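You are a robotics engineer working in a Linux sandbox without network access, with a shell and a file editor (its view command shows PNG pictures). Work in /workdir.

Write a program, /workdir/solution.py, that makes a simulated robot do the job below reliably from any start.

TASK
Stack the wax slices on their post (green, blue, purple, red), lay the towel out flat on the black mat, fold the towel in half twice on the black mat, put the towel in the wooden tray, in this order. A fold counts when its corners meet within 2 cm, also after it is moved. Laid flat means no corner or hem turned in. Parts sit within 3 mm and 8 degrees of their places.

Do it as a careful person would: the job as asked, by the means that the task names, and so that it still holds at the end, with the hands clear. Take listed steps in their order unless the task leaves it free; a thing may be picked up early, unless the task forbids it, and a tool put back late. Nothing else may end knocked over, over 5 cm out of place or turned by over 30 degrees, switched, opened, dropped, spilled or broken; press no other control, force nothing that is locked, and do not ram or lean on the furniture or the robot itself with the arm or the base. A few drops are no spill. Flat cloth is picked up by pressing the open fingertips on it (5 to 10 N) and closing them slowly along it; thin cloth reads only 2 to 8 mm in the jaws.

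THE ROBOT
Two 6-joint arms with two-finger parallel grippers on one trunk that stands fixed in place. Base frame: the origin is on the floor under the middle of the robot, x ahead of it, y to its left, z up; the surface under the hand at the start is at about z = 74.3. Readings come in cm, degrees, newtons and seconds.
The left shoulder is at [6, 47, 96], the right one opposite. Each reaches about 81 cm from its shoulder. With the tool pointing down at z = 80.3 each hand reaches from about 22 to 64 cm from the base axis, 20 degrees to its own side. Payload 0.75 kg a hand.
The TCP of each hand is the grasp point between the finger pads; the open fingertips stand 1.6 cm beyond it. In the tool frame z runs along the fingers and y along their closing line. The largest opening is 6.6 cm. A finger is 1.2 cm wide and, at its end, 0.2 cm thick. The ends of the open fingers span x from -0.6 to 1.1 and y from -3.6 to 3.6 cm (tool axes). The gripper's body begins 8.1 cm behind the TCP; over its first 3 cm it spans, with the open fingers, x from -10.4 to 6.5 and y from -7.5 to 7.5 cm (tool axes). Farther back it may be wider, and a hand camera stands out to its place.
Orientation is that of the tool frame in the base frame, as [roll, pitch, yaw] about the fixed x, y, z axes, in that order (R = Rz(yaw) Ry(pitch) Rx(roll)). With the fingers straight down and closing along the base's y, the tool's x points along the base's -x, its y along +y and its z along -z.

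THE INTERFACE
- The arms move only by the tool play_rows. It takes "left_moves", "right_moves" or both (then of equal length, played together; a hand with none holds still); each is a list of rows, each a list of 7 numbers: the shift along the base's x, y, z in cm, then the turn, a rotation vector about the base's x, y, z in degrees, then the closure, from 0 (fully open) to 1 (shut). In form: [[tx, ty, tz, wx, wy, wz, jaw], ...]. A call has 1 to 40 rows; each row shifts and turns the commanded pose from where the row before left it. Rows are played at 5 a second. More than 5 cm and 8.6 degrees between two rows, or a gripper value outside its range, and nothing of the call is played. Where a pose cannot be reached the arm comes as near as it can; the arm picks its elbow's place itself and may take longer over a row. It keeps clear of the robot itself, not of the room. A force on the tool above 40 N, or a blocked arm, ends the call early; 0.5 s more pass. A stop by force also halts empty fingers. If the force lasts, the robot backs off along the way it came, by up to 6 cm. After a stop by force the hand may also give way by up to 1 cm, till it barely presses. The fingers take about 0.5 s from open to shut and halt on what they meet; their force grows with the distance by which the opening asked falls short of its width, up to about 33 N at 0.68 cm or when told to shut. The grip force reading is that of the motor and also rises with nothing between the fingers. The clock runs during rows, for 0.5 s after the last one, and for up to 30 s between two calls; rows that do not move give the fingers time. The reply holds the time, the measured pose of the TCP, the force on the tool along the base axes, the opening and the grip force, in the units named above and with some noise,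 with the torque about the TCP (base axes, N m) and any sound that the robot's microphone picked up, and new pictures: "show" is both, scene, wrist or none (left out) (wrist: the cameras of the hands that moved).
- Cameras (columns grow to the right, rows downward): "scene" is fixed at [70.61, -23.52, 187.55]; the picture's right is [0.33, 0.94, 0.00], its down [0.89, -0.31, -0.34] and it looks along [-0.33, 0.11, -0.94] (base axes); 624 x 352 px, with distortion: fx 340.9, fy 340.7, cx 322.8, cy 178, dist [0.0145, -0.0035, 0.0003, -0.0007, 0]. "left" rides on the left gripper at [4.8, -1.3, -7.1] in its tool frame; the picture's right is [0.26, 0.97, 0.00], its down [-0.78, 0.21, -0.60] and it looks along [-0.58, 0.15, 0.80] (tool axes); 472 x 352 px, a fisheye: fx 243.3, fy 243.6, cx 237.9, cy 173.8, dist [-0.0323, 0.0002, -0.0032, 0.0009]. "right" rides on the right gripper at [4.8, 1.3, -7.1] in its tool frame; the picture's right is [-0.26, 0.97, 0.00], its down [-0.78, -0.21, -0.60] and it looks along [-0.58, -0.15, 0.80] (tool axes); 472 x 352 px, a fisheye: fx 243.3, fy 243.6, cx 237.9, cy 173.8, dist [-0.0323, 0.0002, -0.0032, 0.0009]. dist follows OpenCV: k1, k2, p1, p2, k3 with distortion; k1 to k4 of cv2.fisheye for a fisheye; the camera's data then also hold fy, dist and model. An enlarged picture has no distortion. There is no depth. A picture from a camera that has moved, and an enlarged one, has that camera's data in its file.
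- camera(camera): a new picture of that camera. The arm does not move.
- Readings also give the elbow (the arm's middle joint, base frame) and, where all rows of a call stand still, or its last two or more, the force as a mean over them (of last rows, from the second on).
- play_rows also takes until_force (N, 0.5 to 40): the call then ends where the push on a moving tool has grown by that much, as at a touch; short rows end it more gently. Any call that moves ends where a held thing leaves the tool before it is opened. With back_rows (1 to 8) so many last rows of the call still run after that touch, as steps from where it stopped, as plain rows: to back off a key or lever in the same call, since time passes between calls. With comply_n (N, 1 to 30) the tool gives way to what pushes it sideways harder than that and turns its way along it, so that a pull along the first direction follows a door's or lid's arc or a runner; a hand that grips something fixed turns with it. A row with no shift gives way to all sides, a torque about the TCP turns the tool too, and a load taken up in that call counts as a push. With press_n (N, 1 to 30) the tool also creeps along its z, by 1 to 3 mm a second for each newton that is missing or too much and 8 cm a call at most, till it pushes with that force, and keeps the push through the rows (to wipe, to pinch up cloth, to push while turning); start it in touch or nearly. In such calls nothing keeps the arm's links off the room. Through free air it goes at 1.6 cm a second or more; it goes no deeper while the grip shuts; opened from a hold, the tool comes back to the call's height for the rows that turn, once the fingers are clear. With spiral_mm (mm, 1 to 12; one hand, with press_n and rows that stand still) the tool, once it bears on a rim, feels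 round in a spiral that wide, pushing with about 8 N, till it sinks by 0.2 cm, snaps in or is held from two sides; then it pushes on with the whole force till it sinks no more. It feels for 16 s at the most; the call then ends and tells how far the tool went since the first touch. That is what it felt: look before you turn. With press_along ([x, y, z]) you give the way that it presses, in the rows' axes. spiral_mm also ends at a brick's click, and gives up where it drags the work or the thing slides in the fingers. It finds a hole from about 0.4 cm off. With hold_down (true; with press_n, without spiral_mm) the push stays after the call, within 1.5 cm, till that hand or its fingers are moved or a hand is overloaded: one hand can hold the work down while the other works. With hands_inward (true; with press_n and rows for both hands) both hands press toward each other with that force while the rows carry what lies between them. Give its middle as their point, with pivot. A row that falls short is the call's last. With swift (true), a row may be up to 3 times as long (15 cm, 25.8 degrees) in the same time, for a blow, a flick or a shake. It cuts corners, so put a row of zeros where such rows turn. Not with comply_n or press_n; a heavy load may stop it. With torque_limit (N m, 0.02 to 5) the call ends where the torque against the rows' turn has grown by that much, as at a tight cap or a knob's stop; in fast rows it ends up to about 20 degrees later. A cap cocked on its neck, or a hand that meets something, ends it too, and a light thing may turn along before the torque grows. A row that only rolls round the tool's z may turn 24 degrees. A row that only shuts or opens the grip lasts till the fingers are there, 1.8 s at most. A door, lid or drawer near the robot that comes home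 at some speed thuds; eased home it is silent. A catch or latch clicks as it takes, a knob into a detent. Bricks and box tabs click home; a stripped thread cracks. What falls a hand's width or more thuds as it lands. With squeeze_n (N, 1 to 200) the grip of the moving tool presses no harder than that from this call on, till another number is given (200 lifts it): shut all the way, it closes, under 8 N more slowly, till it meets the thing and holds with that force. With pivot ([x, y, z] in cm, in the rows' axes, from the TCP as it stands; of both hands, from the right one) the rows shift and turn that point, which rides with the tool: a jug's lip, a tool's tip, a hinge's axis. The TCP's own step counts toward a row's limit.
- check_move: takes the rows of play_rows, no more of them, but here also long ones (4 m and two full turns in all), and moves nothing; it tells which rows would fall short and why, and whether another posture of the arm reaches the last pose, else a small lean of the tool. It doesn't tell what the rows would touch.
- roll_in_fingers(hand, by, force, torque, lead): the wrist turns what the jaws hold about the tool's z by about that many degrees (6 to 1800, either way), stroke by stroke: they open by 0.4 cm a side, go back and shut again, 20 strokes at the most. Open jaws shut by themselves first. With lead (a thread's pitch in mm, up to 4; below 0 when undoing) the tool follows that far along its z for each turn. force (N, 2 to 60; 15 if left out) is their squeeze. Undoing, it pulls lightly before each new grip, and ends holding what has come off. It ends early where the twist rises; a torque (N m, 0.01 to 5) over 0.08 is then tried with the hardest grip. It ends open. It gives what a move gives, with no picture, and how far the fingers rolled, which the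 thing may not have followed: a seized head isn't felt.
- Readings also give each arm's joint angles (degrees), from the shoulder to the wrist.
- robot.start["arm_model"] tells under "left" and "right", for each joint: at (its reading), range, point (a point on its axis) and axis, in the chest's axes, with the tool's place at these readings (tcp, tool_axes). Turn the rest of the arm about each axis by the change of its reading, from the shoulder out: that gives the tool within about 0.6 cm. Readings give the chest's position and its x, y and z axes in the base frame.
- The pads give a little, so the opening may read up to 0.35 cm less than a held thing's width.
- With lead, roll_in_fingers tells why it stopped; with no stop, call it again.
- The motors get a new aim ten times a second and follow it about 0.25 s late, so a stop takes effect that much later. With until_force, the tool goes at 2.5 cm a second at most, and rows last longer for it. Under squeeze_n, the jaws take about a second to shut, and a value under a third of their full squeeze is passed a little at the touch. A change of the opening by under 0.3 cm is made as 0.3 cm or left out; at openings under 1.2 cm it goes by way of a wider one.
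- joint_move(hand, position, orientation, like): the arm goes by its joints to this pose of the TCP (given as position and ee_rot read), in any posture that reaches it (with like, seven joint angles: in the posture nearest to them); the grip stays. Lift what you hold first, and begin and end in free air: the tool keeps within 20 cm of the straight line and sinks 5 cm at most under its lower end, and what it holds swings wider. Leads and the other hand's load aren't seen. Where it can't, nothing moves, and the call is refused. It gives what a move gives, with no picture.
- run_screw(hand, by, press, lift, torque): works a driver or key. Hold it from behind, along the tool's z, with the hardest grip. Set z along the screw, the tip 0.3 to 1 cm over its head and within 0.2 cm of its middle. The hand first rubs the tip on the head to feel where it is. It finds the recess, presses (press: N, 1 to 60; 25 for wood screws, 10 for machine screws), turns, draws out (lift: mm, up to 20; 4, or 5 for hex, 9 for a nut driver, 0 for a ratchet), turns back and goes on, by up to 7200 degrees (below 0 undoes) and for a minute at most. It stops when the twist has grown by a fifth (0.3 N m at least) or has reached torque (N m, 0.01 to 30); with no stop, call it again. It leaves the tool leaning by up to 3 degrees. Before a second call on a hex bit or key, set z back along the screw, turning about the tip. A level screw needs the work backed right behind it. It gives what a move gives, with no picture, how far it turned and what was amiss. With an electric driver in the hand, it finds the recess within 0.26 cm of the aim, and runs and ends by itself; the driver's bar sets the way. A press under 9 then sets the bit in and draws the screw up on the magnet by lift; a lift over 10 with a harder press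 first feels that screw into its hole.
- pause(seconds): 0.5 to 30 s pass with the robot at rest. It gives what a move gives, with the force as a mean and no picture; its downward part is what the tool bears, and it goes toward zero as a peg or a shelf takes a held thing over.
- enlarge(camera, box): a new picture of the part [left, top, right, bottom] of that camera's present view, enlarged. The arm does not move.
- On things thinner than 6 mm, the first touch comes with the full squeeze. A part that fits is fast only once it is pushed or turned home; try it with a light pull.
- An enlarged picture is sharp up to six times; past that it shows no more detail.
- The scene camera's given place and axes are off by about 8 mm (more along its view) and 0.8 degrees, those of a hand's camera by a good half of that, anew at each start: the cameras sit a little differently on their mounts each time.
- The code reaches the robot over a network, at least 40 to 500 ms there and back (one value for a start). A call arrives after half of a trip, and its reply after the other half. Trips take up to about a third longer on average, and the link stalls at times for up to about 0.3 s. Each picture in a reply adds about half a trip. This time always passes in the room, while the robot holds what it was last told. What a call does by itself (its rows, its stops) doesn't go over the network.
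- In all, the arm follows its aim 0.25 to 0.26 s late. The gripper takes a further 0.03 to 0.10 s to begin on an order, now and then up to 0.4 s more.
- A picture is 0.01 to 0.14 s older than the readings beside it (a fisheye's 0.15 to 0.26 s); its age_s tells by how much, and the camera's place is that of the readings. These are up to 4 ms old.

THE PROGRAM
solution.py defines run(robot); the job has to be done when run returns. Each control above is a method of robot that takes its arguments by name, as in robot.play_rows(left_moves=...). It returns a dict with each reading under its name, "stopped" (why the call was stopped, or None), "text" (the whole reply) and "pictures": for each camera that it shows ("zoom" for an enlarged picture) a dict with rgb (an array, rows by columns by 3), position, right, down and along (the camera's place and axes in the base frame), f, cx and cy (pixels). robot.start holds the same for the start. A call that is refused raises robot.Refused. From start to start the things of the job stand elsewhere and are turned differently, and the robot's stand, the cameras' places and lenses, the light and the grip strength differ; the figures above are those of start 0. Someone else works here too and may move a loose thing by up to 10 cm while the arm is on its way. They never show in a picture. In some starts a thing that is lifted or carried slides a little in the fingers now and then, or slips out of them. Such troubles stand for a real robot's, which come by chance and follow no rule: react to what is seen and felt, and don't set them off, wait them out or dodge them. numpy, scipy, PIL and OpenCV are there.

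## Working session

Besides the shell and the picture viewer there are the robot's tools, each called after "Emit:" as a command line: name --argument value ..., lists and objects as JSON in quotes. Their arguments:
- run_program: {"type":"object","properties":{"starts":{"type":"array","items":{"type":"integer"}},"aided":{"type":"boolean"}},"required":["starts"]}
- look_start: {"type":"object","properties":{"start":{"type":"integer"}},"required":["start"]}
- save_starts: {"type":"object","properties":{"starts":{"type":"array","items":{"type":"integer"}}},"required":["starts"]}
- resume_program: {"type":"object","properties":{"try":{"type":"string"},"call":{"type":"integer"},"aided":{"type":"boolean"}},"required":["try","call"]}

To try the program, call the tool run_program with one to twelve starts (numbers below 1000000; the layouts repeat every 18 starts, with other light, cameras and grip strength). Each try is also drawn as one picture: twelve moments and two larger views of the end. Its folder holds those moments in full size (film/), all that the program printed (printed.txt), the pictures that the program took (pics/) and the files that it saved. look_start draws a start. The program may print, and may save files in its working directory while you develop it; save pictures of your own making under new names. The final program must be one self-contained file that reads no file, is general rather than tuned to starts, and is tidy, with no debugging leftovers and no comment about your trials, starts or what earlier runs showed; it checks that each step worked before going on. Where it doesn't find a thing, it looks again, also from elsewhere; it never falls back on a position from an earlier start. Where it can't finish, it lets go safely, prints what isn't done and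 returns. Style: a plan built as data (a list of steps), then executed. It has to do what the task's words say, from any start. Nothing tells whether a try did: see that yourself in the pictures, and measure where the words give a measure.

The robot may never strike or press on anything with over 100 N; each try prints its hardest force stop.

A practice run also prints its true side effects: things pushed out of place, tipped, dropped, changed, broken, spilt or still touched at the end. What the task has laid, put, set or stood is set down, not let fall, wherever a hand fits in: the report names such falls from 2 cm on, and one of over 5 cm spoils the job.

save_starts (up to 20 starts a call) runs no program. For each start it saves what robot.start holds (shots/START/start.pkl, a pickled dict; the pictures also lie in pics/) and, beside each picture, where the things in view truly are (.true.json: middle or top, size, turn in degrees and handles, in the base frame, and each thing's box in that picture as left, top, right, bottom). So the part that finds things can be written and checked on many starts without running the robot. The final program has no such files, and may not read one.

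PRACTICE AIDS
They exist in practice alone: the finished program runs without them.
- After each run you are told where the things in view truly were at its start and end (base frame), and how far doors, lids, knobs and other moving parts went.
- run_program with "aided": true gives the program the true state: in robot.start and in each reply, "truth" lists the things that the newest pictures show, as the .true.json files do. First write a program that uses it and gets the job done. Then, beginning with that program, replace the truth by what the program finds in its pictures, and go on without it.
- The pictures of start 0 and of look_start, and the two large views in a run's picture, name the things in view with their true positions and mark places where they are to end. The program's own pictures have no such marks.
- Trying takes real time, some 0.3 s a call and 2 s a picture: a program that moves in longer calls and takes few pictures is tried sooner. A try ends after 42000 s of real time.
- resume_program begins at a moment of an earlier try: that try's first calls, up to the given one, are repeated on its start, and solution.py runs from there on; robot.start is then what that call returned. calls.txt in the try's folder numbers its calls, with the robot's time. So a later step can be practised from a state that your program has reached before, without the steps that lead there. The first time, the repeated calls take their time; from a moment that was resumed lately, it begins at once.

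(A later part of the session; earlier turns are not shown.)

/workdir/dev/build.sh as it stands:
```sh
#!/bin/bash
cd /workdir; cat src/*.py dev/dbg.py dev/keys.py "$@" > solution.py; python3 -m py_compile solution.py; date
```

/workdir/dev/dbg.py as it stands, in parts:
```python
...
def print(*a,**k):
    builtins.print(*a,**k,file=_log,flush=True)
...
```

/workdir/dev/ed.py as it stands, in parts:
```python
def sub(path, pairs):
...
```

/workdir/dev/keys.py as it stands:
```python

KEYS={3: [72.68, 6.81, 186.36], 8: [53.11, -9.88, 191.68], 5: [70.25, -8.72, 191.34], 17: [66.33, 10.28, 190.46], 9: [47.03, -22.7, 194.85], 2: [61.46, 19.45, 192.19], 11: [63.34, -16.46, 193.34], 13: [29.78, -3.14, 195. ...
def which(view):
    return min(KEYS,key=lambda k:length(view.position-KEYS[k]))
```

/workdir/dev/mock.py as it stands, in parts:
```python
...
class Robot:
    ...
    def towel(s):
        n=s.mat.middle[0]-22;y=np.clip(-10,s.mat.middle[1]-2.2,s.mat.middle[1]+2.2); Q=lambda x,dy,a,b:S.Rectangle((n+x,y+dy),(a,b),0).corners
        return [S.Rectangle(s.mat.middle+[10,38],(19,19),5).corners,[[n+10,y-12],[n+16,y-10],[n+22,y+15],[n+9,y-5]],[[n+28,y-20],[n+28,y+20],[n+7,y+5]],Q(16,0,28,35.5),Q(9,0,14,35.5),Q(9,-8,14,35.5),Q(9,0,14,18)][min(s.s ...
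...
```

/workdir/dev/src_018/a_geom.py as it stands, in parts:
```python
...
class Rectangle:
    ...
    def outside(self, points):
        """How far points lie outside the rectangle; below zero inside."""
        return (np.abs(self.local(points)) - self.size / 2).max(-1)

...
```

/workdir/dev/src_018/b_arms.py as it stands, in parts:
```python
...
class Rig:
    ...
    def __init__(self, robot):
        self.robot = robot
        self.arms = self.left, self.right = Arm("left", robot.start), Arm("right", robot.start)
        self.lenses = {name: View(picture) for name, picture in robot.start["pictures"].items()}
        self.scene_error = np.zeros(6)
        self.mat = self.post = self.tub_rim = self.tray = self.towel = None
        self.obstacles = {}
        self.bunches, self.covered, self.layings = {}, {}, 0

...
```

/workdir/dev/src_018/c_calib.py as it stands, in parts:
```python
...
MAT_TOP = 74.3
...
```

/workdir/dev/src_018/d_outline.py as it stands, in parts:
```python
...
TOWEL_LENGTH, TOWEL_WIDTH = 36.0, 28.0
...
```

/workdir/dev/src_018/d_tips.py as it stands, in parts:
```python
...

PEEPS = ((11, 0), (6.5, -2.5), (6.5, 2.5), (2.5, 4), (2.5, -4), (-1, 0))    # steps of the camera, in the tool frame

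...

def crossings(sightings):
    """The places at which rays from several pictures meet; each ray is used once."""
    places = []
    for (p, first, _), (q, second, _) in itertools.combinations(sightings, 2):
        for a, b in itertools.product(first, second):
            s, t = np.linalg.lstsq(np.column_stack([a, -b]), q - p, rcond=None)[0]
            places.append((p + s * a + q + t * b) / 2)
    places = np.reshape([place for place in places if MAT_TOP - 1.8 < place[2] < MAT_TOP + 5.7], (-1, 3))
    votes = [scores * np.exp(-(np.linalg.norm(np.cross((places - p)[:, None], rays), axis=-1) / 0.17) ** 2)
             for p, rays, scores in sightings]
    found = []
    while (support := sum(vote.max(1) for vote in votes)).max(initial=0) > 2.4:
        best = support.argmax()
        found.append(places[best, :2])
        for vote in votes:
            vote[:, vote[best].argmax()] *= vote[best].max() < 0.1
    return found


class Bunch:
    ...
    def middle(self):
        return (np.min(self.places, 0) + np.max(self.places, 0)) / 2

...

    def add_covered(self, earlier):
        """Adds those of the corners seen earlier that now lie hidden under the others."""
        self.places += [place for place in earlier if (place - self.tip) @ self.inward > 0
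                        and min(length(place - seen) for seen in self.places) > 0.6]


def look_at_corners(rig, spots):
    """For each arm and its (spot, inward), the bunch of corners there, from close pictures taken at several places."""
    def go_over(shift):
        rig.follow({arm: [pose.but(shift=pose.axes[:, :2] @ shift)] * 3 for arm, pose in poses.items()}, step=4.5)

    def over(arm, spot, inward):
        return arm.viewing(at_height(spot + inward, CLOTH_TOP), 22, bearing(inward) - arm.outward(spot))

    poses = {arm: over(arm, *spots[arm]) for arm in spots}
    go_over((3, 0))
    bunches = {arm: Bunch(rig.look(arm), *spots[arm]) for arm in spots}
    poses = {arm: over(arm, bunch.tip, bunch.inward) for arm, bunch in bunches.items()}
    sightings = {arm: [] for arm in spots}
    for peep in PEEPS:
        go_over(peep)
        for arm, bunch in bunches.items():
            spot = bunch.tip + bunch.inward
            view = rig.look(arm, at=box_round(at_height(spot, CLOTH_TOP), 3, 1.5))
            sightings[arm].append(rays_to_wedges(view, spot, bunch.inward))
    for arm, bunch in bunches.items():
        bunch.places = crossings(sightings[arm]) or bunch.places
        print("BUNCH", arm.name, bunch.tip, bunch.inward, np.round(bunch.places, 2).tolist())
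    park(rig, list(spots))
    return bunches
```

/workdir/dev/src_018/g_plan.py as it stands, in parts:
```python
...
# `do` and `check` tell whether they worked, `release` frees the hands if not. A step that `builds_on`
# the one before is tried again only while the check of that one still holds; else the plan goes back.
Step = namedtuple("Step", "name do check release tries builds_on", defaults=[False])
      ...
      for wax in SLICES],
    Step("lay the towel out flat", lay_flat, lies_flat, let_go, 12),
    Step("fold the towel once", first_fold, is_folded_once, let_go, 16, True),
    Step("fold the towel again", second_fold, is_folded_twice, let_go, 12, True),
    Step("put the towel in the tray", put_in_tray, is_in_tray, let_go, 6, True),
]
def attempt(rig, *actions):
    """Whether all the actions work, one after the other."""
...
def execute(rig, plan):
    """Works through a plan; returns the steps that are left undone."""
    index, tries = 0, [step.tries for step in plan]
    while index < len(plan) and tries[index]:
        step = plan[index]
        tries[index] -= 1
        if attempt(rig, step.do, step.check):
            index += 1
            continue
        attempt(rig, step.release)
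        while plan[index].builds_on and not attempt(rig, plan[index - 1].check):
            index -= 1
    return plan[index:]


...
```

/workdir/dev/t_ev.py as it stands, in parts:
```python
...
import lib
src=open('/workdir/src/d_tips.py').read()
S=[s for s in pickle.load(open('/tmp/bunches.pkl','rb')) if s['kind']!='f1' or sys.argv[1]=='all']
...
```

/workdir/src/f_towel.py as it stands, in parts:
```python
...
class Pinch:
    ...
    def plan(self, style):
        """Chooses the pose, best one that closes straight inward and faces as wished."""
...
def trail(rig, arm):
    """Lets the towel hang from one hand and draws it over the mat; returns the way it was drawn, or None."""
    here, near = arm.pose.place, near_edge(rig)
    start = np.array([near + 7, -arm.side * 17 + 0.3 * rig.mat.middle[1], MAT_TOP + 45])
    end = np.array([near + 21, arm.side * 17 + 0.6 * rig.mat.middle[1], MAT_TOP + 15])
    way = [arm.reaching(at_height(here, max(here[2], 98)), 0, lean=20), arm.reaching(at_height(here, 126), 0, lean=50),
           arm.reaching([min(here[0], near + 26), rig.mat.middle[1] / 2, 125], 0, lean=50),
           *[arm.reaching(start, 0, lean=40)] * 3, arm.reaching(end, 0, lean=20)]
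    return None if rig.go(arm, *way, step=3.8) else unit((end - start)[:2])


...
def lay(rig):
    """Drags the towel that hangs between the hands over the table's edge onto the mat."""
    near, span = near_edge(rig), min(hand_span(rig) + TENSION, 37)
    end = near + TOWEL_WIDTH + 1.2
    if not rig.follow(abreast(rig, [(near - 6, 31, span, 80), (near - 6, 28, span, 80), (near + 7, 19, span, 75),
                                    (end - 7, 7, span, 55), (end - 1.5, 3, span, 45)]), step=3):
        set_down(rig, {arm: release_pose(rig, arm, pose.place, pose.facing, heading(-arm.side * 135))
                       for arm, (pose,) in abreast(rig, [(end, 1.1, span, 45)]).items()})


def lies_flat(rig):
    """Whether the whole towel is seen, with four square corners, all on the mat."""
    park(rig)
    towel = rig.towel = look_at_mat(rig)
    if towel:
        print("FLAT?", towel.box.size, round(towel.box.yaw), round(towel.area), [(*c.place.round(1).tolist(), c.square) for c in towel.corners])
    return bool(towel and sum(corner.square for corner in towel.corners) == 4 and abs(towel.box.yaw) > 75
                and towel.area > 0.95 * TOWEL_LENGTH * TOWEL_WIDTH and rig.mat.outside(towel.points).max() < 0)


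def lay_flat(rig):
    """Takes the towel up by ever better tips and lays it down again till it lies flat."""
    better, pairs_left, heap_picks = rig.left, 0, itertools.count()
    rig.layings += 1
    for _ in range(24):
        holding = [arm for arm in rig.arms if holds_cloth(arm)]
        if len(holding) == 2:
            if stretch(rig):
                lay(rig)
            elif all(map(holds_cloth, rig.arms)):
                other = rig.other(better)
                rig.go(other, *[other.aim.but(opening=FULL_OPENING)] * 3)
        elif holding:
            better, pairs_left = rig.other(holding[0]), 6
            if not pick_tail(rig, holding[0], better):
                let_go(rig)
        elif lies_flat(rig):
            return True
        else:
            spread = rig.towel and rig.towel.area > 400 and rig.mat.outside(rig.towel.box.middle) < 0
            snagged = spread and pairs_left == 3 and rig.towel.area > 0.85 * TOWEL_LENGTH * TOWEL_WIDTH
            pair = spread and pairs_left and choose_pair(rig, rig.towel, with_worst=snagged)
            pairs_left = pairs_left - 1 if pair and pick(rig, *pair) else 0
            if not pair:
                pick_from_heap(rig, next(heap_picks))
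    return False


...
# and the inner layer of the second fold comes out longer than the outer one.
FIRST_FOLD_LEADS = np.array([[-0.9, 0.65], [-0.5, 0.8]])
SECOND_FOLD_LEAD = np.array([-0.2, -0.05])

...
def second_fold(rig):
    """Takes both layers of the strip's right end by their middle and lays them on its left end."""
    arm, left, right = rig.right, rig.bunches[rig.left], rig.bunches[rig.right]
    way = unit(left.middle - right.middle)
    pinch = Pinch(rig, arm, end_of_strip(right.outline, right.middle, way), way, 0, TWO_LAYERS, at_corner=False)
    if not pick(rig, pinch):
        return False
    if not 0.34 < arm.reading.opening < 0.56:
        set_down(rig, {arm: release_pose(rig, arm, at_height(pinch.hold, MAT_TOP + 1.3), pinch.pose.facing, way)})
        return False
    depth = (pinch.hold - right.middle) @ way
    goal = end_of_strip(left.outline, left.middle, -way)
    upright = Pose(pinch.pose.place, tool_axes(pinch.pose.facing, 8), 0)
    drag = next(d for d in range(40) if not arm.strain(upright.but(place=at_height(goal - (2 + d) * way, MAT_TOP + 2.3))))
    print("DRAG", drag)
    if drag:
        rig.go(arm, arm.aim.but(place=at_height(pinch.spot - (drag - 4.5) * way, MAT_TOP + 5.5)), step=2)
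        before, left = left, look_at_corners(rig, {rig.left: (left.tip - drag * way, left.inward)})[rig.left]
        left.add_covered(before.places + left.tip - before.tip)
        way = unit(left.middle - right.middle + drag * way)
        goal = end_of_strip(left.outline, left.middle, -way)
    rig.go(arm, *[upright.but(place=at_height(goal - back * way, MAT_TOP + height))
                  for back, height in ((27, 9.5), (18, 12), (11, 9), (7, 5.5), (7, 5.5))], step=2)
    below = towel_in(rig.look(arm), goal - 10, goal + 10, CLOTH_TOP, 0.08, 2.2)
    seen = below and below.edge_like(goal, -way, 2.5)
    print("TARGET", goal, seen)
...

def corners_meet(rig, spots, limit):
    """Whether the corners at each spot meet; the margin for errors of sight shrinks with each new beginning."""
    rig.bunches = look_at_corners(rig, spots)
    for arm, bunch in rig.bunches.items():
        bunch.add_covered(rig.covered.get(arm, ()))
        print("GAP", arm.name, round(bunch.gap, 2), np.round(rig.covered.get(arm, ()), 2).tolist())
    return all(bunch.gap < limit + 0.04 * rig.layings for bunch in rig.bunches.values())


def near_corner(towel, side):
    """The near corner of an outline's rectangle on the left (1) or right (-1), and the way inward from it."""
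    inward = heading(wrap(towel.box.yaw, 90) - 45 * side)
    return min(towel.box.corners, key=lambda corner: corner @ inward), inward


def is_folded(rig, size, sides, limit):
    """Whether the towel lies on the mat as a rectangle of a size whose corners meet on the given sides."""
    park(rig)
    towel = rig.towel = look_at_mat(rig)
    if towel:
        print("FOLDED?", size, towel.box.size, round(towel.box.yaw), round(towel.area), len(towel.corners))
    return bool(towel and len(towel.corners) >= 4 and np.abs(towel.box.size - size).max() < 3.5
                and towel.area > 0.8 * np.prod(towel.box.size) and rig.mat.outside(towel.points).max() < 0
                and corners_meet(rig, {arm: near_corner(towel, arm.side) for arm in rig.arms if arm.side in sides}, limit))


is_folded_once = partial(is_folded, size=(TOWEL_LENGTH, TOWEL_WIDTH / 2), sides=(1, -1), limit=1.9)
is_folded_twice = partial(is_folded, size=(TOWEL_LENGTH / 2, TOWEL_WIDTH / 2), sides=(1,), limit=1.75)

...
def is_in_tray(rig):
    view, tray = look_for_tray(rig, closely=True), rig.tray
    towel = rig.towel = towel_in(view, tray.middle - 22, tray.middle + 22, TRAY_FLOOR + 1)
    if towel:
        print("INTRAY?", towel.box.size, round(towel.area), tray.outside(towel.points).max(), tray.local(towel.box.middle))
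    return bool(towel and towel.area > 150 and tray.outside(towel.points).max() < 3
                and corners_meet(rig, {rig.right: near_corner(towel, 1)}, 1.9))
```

```bash
cd /workdir/dev; cp -r ../src src_019; cat ed.py; python3 - <<'E'
from ed import sub
sub('d_tips.py',[
('''def crossings(sightings):
    """The places at which rays from several pictures meet; each ray is used once."""''',
'''def crossings(sightings, expected):
    """The places at which rays from several pictures meet; more than expected must be very clear."""'''),
('.max(initial=0) > 2.4:','.max(initial=0) > (1.3 if len(found) < expected else 3.5):'),
('''def look_at_corners(rig, spots):
    """For each arm and its (spot, inward), the bunch of corners there, from close pictures taken at several places."""''',
'''def look_at_corners(rig, spots, layers):
    """For each arm and its (spot, inward), the bunch of corners there, from close pictures taken at several places."""'''),
('crossings(sightings[arm]) or','crossings(sightings[arm], layers) or'),
('''    def add_covered(self, earlier):''','''    def meets(self, layers):
        """Whether the corners meet, with a margin that grows with the number of those not seen."""
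        unseen = max(layers - len(self.places), 0)
        return unseen <= layers / 2 and self.gap + 0.08 * 2 ** unseen < GAP_ALLOWED

    def add_covered(self, earlier):'''),
('PEEPS = (','GAP_ALLOWED = 2.0\nPEEPS = ('),
])
sub('b_arms.py',[('self.bunches, self.covered, self.layings = {}, {}, 0','self.bunches, self.covered = {}, {}')])
sub('f_towel.py',[
('    rig.layings += 1\n',''),
('''    start = np.array([near + 7, -arm.side * 17 + 0.3 * rig.mat.middle[1], MAT_TOP + 45])''',
 '''    start = np.array([near + 7, min(-arm.side * 17 + 0.3 * rig.mat.middle[1], rig.post[1] - 13), MAT_TOP + 45])'''),
('    end = near + TOWEL_WIDTH + 1.2\n','    end = near + TOWEL_WIDTH + np.interp(near, (31, 37), (1.2, 0.3))\n'),
('    for _ in range(24):\n        holding','    for moves in range(24):\n        holding'),
('        elif lies_flat(rig):\n','        elif lies_flat(rig) and moves:\n'),
('[[-0.9, 0.65], [-0.5, 0.8]]','[[-0.6, 0.85], [-0.35, 0.85]]'),
('np.array([-0.2, -0.05])','np.array([-0.2, 0.25])'),
('if not 0.34 < arm.reading.opening < 0.56','if not 0.365 < arm.reading.opening < 0.56'),
('left.inward)})[rig.left]','left.inward)}, 2)[rig.left]'),
(('def corners_meet(rig, spots, limit):','def near_corner('),'''def corners_meet(rig, spots):
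    """Whether the towel's four corners meet in equal bunches at the spots."""
    layers = 4 // len(spots)
    rig.bunches = look_at_corners(rig, spots, layers)
    for arm, bunch in rig.bunches.items():
        bunch.add_covered(rig.covered.get(arm, ()))
        print("GAP", arm.name, round(bunch.gap, 2), np.round(rig.covered.get(arm, ()), 2).tolist())
    return all(bunch.meets(layers) for bunch in rig.bunches.values())


'''),
('def is_folded(rig, size, sides, limit):','def is_folded(rig, size, sides):'),
('''rig.mat.outside(towel.points).max() < 0
                and corners_meet(rig, {arm: near_corner(towel, arm.side) for arm in rig.arms if arm.side in sides}, limit))''',
'''rig.mat.outside(towel.points).max() < 0.5
                and corners_meet(rig, {arm: near_corner(towel, arm.side) for arm in rig.arms if arm.side in sides}))'''),
(', sides=(1, -1), limit=1.9)',', sides=(1, -1))'),(', sides=(1,), limit=1.75)',', sides=(1,))'),
('near_corner(towel, 1)}, 1.9))','near_corner(towel, 1)}))'),
])
sub('g_plan.py',[
('''# the one before is tried again only while the check of that one still holds; else the plan goes back.''',
'''# the one before is tried again twice at most, while the check of that one holds; else the plan goes back.'''),
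('let_go, 12),','let_go, 18),'),('let_go, 16, True','let_go, 30, True'),('let_go, 12, True','let_go, 24, True'),('let_go, 6, True','let_go, 12, True'),
('    index, tries = 0, [step.tries for step in plan]','    index, misses, tries = 0, 0, [step.tries for step in plan]'),
('            index += 1\n','            index, misses = index + 1, 0\n'),
('''        while plan[index].builds_on and not attempt(rig, plan[index - 1].check):''',
'''        misses += 1
        while plan[index].builds_on and (misses > 2 or not attempt(rig, plan[index - 1].check)):'''),
])
E
grep -n -A12 "^def corners_meet" ../src/f_towel.py; cat ../src/e_slices.py; head -20 ../src/a_geom.py
```

```text
def sub(path, pairs):
    path='/workdir/src/'+path; s=open(path).read()
    for a,b in pairs:
        if isinstance(a,tuple):
            i=s.index(a[0]); j=s.index(a[1],i) if a[1] else len(s); s=s[:i]+b+s[j:]
        else:
            assert s.count(a)==1,(a,s.count(a)); s=s.replace(a,b)
    open(path,'w').write(s)
422:def corners_meet(rig, spots):
423-    """Whether the towel's four corners meet in equal bunches at the spots."""
424-    layers = 4 // len(spots)
425-    rig.bunches = look_at_corners(rig, spots, layers)
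426-    for arm, bunch in rig.bunches.items():
427-        bunch.add_covered(rig.covered.get(arm, ()))
428-        print("GAP", arm.name, round(bunch.gap, 2), np.round(rig.covered.get(arm, ()), 2).tolist())
429-    return all(bunch.meets(layers) for bunch in rig.bunches.values())
430-
431-
432-def near_corner(towel, side):
433-    """The near corner of an outline's rectangle on the left (1) or right (-1), and the way inward from it."""
434-    inward = heading(wrap(towel.box.yaw, 90) - 45 * side)


# ---------------------------------------------------------------- seeing the slices and their post

SLICE_RADIUS, SLICE_HEIGHT = 1.45, 1.2
FOOT_RADIUS, FOOT_RIM, POST_HEIGHT = 3.8, 1.3, 9.5
WAX_SQUEEZE = 18
SEAT_TOLERANCE = 1.1        # a slice that is stuck sits a whole step too high

# hue and its spread in degrees, radius of the bore, and height over the table of the step that it rests on
Slice = namedtuple("Slice", "colour hue spread bore seat")
SLICES = (Slice("green", 137, 30, 1.10, 1.5), Slice("blue", 222, 24, 0.98, 3.3),
          Slice("purple", 277, 26, 0.86, 5.1), Slice("red", 0, 14, 0.74, 6.9))


def colour_of(view, wax):
    """The saturation, where a picture has a slice's hue, and its brightness."""
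    rgb = cv2.GaussianBlur(np.float32(view.rgb), (0, 0), 0.8)
    grey = rgb[(np.ptp(rgb, axis=-1) < 0.2 * rgb.max(-1)) & (rgb.max(-1) < 250)].sum(0) + 1
    hue, saturation, value = cv2.split(cv2.cvtColor(rgb * (grey.mean() / grey), cv2.COLOR_RGB2HSV))
    return np.maximum(saturation - 6 / (value + 1), 0) * (np.abs(wrap(hue - wax.hue)) < wax.spread), value


def find_slice(view, wax, area, level=TABLE_TOP):
    """The middle of the underside of a slice that lies at a level within a rectangle, or None."""
    best, place = 1.6, None
    borders, _ = cv2.findContours(np.uint8(colour_of(view, wax)[0] > 0.16), cv2.RETR_EXTERNAL, cv2.CHAIN_APPROX_NONE)
    for border in (border for border in borders if len(border) > 12):
        rim = np.float32(view.on_level(border[:, 0], level + 0.7 * SLICE_HEIGHT)[:, :2])
        centre, radius = cv2.minEnclosingCircle(rim)
        roundness = cv2.contourArea(cv2.convexHull(rim)) / max(radius, SLICE_RADIUS) ** 2
        if radius < 1.7 * SLICE_RADIUS and roundness > best and area.outside(centre) < 0:
            best, place = roundness, at_height(centre, level)
    return place


def find_post(view, area):
    """Where a dark disc of the size of the post's foot stands on the bright table within a rectangle, or None."""
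    cell = 0.2
    top = TopView(view, area.corners.min(0) - 5, area.corners.max(0) + 5, TABLE_TOP + FOOT_RIM, cell)
    shade = np.log(np.float32(top.rgb.max(-1)) + 10)
    x, y = np.meshgrid(*[np.arange(-25, 26) * cell] * 2)
    away, sector = np.hypot(x, y) - FOOT_RADIUS, np.degrees(np.arctan2(y, x)) % 360 // 30
    contrasts = []
    for i in range(12):
        outer, inner = ((sector == i) & (np.abs(away - offset) < 0.3) for offset in (0.5, -0.4))
        contrasts.append(np.clip(cv2.filter2D(shade, -1, np.float32(outer / outer.sum() - inner / inner.sum())), 0, 0.3))
    score = np.mean(contrasts, 0) * top.seen * (area.outside(top.xy) < 0)
    return at_height(top.xy.reshape(-1, 2)[score.argmax()], TABLE_TOP) if score.max() > 0.15 else None


def fit_circles(view, image, rough, edges, reach, step):
    """The middle of level circles at which an image changes by `step` or more, given roughly, or None.

    Each edge is a radius with the sign of the change outward.
    """
    spokes = np.array([at_height(heading(angle), 0) for _ in edges for angle in range(0, 360, 4)])
    radii, signs = np.repeat(edges, len(spokes) // len(edges), 0).T

    def rise(middles, offsets, width):
        outer, inner = (sample(image, view.project(middles + spokes * (radii + offsets + side)[..., None]))
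                        for side in (width, -width))
        return signs * (outer - inner) * (np.minimum(outer, inner) > 0)

    grid = rough + np.array([[[x, y, 0]] for x, y in itertools.product(np.linspace(-reach, reach, 21), repeat=2)])
    middle = grid[np.clip(rise(grid, 0, 0.12 * reach), 0, 4 * step).sum(1).argmax(), 0]
    for band in (0.25 * reach, 0.15 * reach, 0.08):
        offsets = np.arange(-band, band, 0.005)[:, None]
        rises = rise(middle, offsets, 0.04)
        good = rises.max(0) > step
        pixels = view.project(middle + spokes * (radii[:, None] + offsets[rises.argmax(0)]))[good]

        def misfit(x):
            return np.r_[np.linalg.norm(view.on_level(pixels, x[2]) - x, axis=1) - radii[good], 0.03 * (x - rough)]

        middle = least_squares(misfit, middle, loss="cauchy", f_scale=band / 5).x
    return middle if np.sum(np.abs(misfit(middle)) < 0.04) > 0.3 * len(spokes) else None


def fit_slice(view, wax, rough):
    """The middle of a slice's underside, given roughly, from the edges of its upper face, or None."""
    saturation, value = colour_of(view, wax)
    face = fit_circles(view, 1 + np.sqrt(saturation * value), rough + SLICE_HEIGHT * UP,
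                       [(SLICE_RADIUS - 0.01, -1), (wax.bore, 1)], 1.1, 0.8)
    return None if face is None else face - SLICE_HEIGHT * UP


def fit_post(view, rough):
    """The middle of the post's underside, given roughly, from the rim of its foot, or None."""
    shade = np.log(cv2.GaussianBlur(brightness(view.rgb), (0, 0), 0.8) + 10)
    rim = fit_circles(view, shade, rough + FOOT_RIM * UP, [(FOOT_RADIUS, 1)], 2.0, 0.12)
    return None if rim is None else rim - FOOT_RIM * UP


def height_on_post(view, wax, post):
    """How high on the post a slice's colour begins, on the side that faces the camera, or None."""
    heights = np.arange(0.3, POST_HEIGHT + SLICE_HEIGHT, 0.1)
    wall = post + SLICE_RADIUS * unit(at_height(view.position - post, 0)) + np.outer(heights, UP)
    coloured = ndimage.binary_opening(sample(colour_of(view, wax)[0], view.project([wall]))[0] > 0.25, np.ones(8))
    return heights[coloured][0] if coloured.any() else None


# ---------------------------------------------------------------- stacking the slices

def side_of_mat(rig):
    """The left half of the mat and the table beside it."""
    return Rectangle(rig.mat.middle + [-7, 32], (38, 64), 0)


def side_views(rig):
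    """Pictures of the table beside the mat: from above, then from the hand at several places."""
    area, arm = side_of_mat(rig), rig.left
    park(rig)
    yield rig.look(at=area.border(TABLE_TOP))
    for spot in ((-6, 6), (-6, 20), (-6, -12), (8, 14), (8, -8)):
        pose = arm.viewing(at_height(area.point(spot), TABLE_TOP), 32).but(opening=arm.aim.opening)
        rig.go(arm, pose, pose, pose)
        yield rig.look(arm)


def note_post(rig, place):
    rig.post = at_height(place, TABLE_TOP)
    rig.obstacles["post"] = np.vstack([circle_round(rig.post + FOOT_RIM * UP, FOOT_RADIUS),
                                       rig.post + np.outer(np.linspace(2, POST_HEIGHT, 5), UP)])


def look_for_post(rig):
    for view in side_views(rig):
        place = find_post(view, side_of_mat(rig))
        if place is not None:
            return note_post(rig, place)
    raise Failure("the post is not to be seen")


def look_for_slice(rig, wax):
    """Where a slice is, and the rims of those that come after it."""
    area = side_of_mat(rig)
    for view in side_views(rig):
        places = {other: find_slice(view, other, area) for other in SLICES[SLICES.index(wax):]}
        place = places.pop(wax)
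        if place is not None:
            return place, [circle_round(other + UP, SLICE_RADIUS) for other in places.values() if other is not None]
    raise Failure(f"the {wax.colour} slice is not to be seen")


def take_slice(rig, wax, place, neighbours):
    """Grips a slice, following it with the hand's camera on the way down; tells whether the hand holds it."""
    arm = rig.left
    pose = rig.easiest(arm, (Pose(place + TOUCH * UP, tool_axes(arm.outward(place) + swing), 5.2)
                             for swing in sorted(range(-135, 136, 15), key=abs)), rig.tub_rim, *neighbours)
    hover(rig, {arm: pose}, max(TABLE_TOP + POST_HEIGHT - place[2], 4))
    seen = find_slice(rig.look(arm), wax, Rectangle(place, (5, 5), 0), place[2])
    for height in (2.4, 1.0, 0):
        if seen is None:
            break
        place = at_height(seen, place[2])
        rig.go(arm, *[pose.but(place=place + (TOUCH + height) * UP)] * 2, step=2.5)
        arm.take_up_lag()
        seen = fit_slice(rig.look(arm, at=box_round(place + UP / 2, 3.2)), wax, place)
        print("PRE", wax.colour, height, seen, arm.pose.place)
    if seen is None:
        return False
    rig.go(arm, *[arm.aim.but(opening=0)] * 2, squeeze_n=WAX_SQUEEZE)
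    return holds_slice(arm)


def holds_slice(arm):
    return arm.command.opening == 0 and arm.reading.opening > 0.8 * SLICE_HEIGHT


def upright_at(arm, place, opening=0.0):
    return Pose(place, tool_axes(arm.outward(place)), opening)


def line_up(rig, wax):
    """Steers the held slice over the post's tip by sight.

    Returns where the fingertips would be with the slice's underside at the post's, or None.
    """
    arm = rig.left
    over = upright_at(arm, rig.post + (POST_HEIGHT + 4) * UP)
    rig.go(arm, arm.aim.but(place=at_height(arm.aim.place, over.place[2])), over, over, over, step=3)
    for _ in range(6):
        held = arm.pose.place - TOUCH * UP
        view = rig.look(arm, at=box_round(held + UP / 2, 2.0) + box_round(rig.post + UP, FOOT_RADIUS + 0.8))
        under, post = fit_slice(view, wax, held), fit_post(view, rig.post)
        print("SEE", wax.colour, under, post, None if under is None or post is None else under - post)
        if under is None or post is None or not holds_slice(arm):
            break
        note_post(rig, post)
        base = arm.pose.place + post - under
        if length((under - post)[:2]) < 0.25 and under[2] - post[2] < POST_HEIGHT + 2.2:
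            return base
        arm.take_up_lag()
        rig.go(arm, *[upright_at(arm, base + (POST_HEIGHT + 1.1) * UP)] * 2, step=1.5)
    return None


def slide_down(rig, wax, base):
    """Lowers the held slice along the post, and rocks it off the shoulders that catch it."""
    arm = rig.left

    def height():
        return arm.pose.place[2] - base[2]

    for _ in range(10):
        if height() < wax.seat + 0.7 or not holds_slice(arm):
            break
        goal = max(height() - 2.2, wax.seat - 0.2)
        arm.take_up_lag()
        rig.go(arm, *[upright_at(arm, base + goal * UP)] * 2, step=0.5, until_force=9)
        print("DOWN", wax.colour, round(goal, 1), arm.pose.place - base)
        if height() > goal + 1.0:
            arm.take_up_lag()
            rocking = [arm.aim.but(shift=at_height(0.45 * heading(angle), 0)) for angle in (0, 180, 0, 90, 270, 90)]
            rig.go(arm, *rocking, arm.aim, step=0.3, press_n=3)


def release_slice(rig):
    arm = rig.left
    arm.take_up_lag()
    free = arm.aim.but(opening=4.6, shift=0.3 * UP)
    rig.go(arm, arm.aim.but(shift=0.2 * UP), free, free, free,
           free.but(place=at_height(free.place, TABLE_TOP + POST_HEIGHT + 3.5)), step=3)


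def put_slice_aside(rig):
    """Sets a slice that is still held down on the mat."""
    arm = rig.left
    if holds_slice(arm):
        spot = arm.reaching(at_height(rig.mat.middle + [-15, 16], MAT_TOP + TOUCH), 0)
        high = TABLE_TOP + POST_HEIGHT + 4
        hover_poses = [pose.but(place=at_height(pose.place, high)) for pose in (arm.aim, spot)]
        rig.go(arm, *hover_poses, spot.but(shift=2 * UP), spot, spot, step=2.5)
        release_slice(rig)


def seat_of(rig, wax):
    """How high a slice sits on the post, or None if it is not there."""
    arm = rig.left
    for swing, lean in ((0, 12), (40, 6), (-40, 18)):
        facing = arm.outward(rig.post) + swing
        place = at_height(rig.post[:2] - lean / 5 * heading(facing), TABLE_TOP + POST_HEIGHT + 3.5)
        rig.go(arm, *[Pose(place, tool_axes(facing, lean), FULL_OPENING)] * 3)
        view = rig.look(arm, at=box_round(rig.post, FOOT_RADIUS + 0.6, POST_HEIGHT))
        post = fit_post(view, rig.post)
        if post is not None:
            note_post(rig, post)
            print("SEAT", wax.colour, post, height_on_post(view, wax, post))
            return height_on_post(view, wax, post)
        look_for_post(rig)
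    raise Failure("the post is not to be made out")


def stack(rig, wax):
    """Takes a slice to its step from the table, or from where it is stuck on the post."""
    arm, height = rig.left, seat_of(rig, wax)
    if height is None:
        if not take_slice(rig, wax, *look_for_slice(rig, wax)):
            return False
        base = line_up(rig, wax)
        if base is None and holds_slice(arm):
            look_for_post(rig)
            base = line_up(rig, wax)
        if base is None:
            return False
    elif height > wax.seat + SEAT_TOLERANCE:
        base = rig.post + TOUCH * UP
        grip = upright_at(arm, base + height * UP, 5.2)
        hover(rig, {arm: grip}, POST_HEIGHT + 1 - height)
        rig.go(arm, grip, grip, *[grip.but(opening=0)] * 2, step=1.5, squeeze_n=WAX_SQUEEZE)
    else:
        return True
    slide_down(rig, wax, base)
    release_slice(rig)
    return True


def is_stacked(rig, wax):
    height = seat_of(rig, wax)
    return height is not None and height <= wax.seat + SEAT_TOLERANCE
import copy
import itertools
import math
import re
from collections import namedtuple
from functools import partial

import cv2
import numpy as np
from scipy import ndimage
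from scipy.optimize import least_squares
from scipy.spatial.transform import Rotation

UP = np.array([0.0, 0.0, 1.0])


# ---------------------------------------------------------------- geometry

def unit(v):
    v = np.asarray(v, float)
```

```bash
cd /workdir/dev; cat > e16.py <<'E'
# the whole job once, with a cap on real time; use after e12.py
INSPECT=False
_attempt=attempt
def attempt(rig,*a):
    return time.time()-_t0<13000 and _attempt(rig,*a)
E
cat clothonly.py; ./build.sh dev/e12.py dev/e16.py dev/clothonly.py; timeout 500 python3 -W ignore mock.py 1 2>&1 | tail -5; grep -E "^(STEP|DID|CHECK|GAP|Not|All)" /tmp/mock/log.txt | head -30
```

```text
PLAN=PLAN[:2]+[s._replace(tries=2) for s in PLAN[-4:]]; INSPECT=False
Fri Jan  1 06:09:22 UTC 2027
1 done 14 663.8
STEP find the black mat
DID find the black mat True
CHECK find the black mat True
STEP find the tray, the post and the towel
DID find the tray, the post and the towel True
CHECK find the tray, the post and the towel True
STEP lay the towel out flat
DID lay the towel out flat True
CHECK lay the towel out flat True
STEP fold the towel once
DID fold the towel once True
GAP left 0.0 [[33.53, 15.47]]
GAP right 0.0 [[33.49, -20.02]]
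CHECK fold the towel once True
STEP fold the towel again
DID fold the towel again True
GAP left 0.0 [[33.38, 7.51]]
CHECK fold the towel again False
CHECK fold the towel once False
CHECK lay the towel out flat False
STEP lay the towel out flat
DID lay the towel out flat False
Not done: lay the towel out flat, fold the towel once, fold the towel again, put the towel in the tray
```

```bash
cd /workdir/dev; ./build.sh dev/e12.py dev/e16.py; cp -r ../src src_020
```

```text
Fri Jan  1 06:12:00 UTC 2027
```

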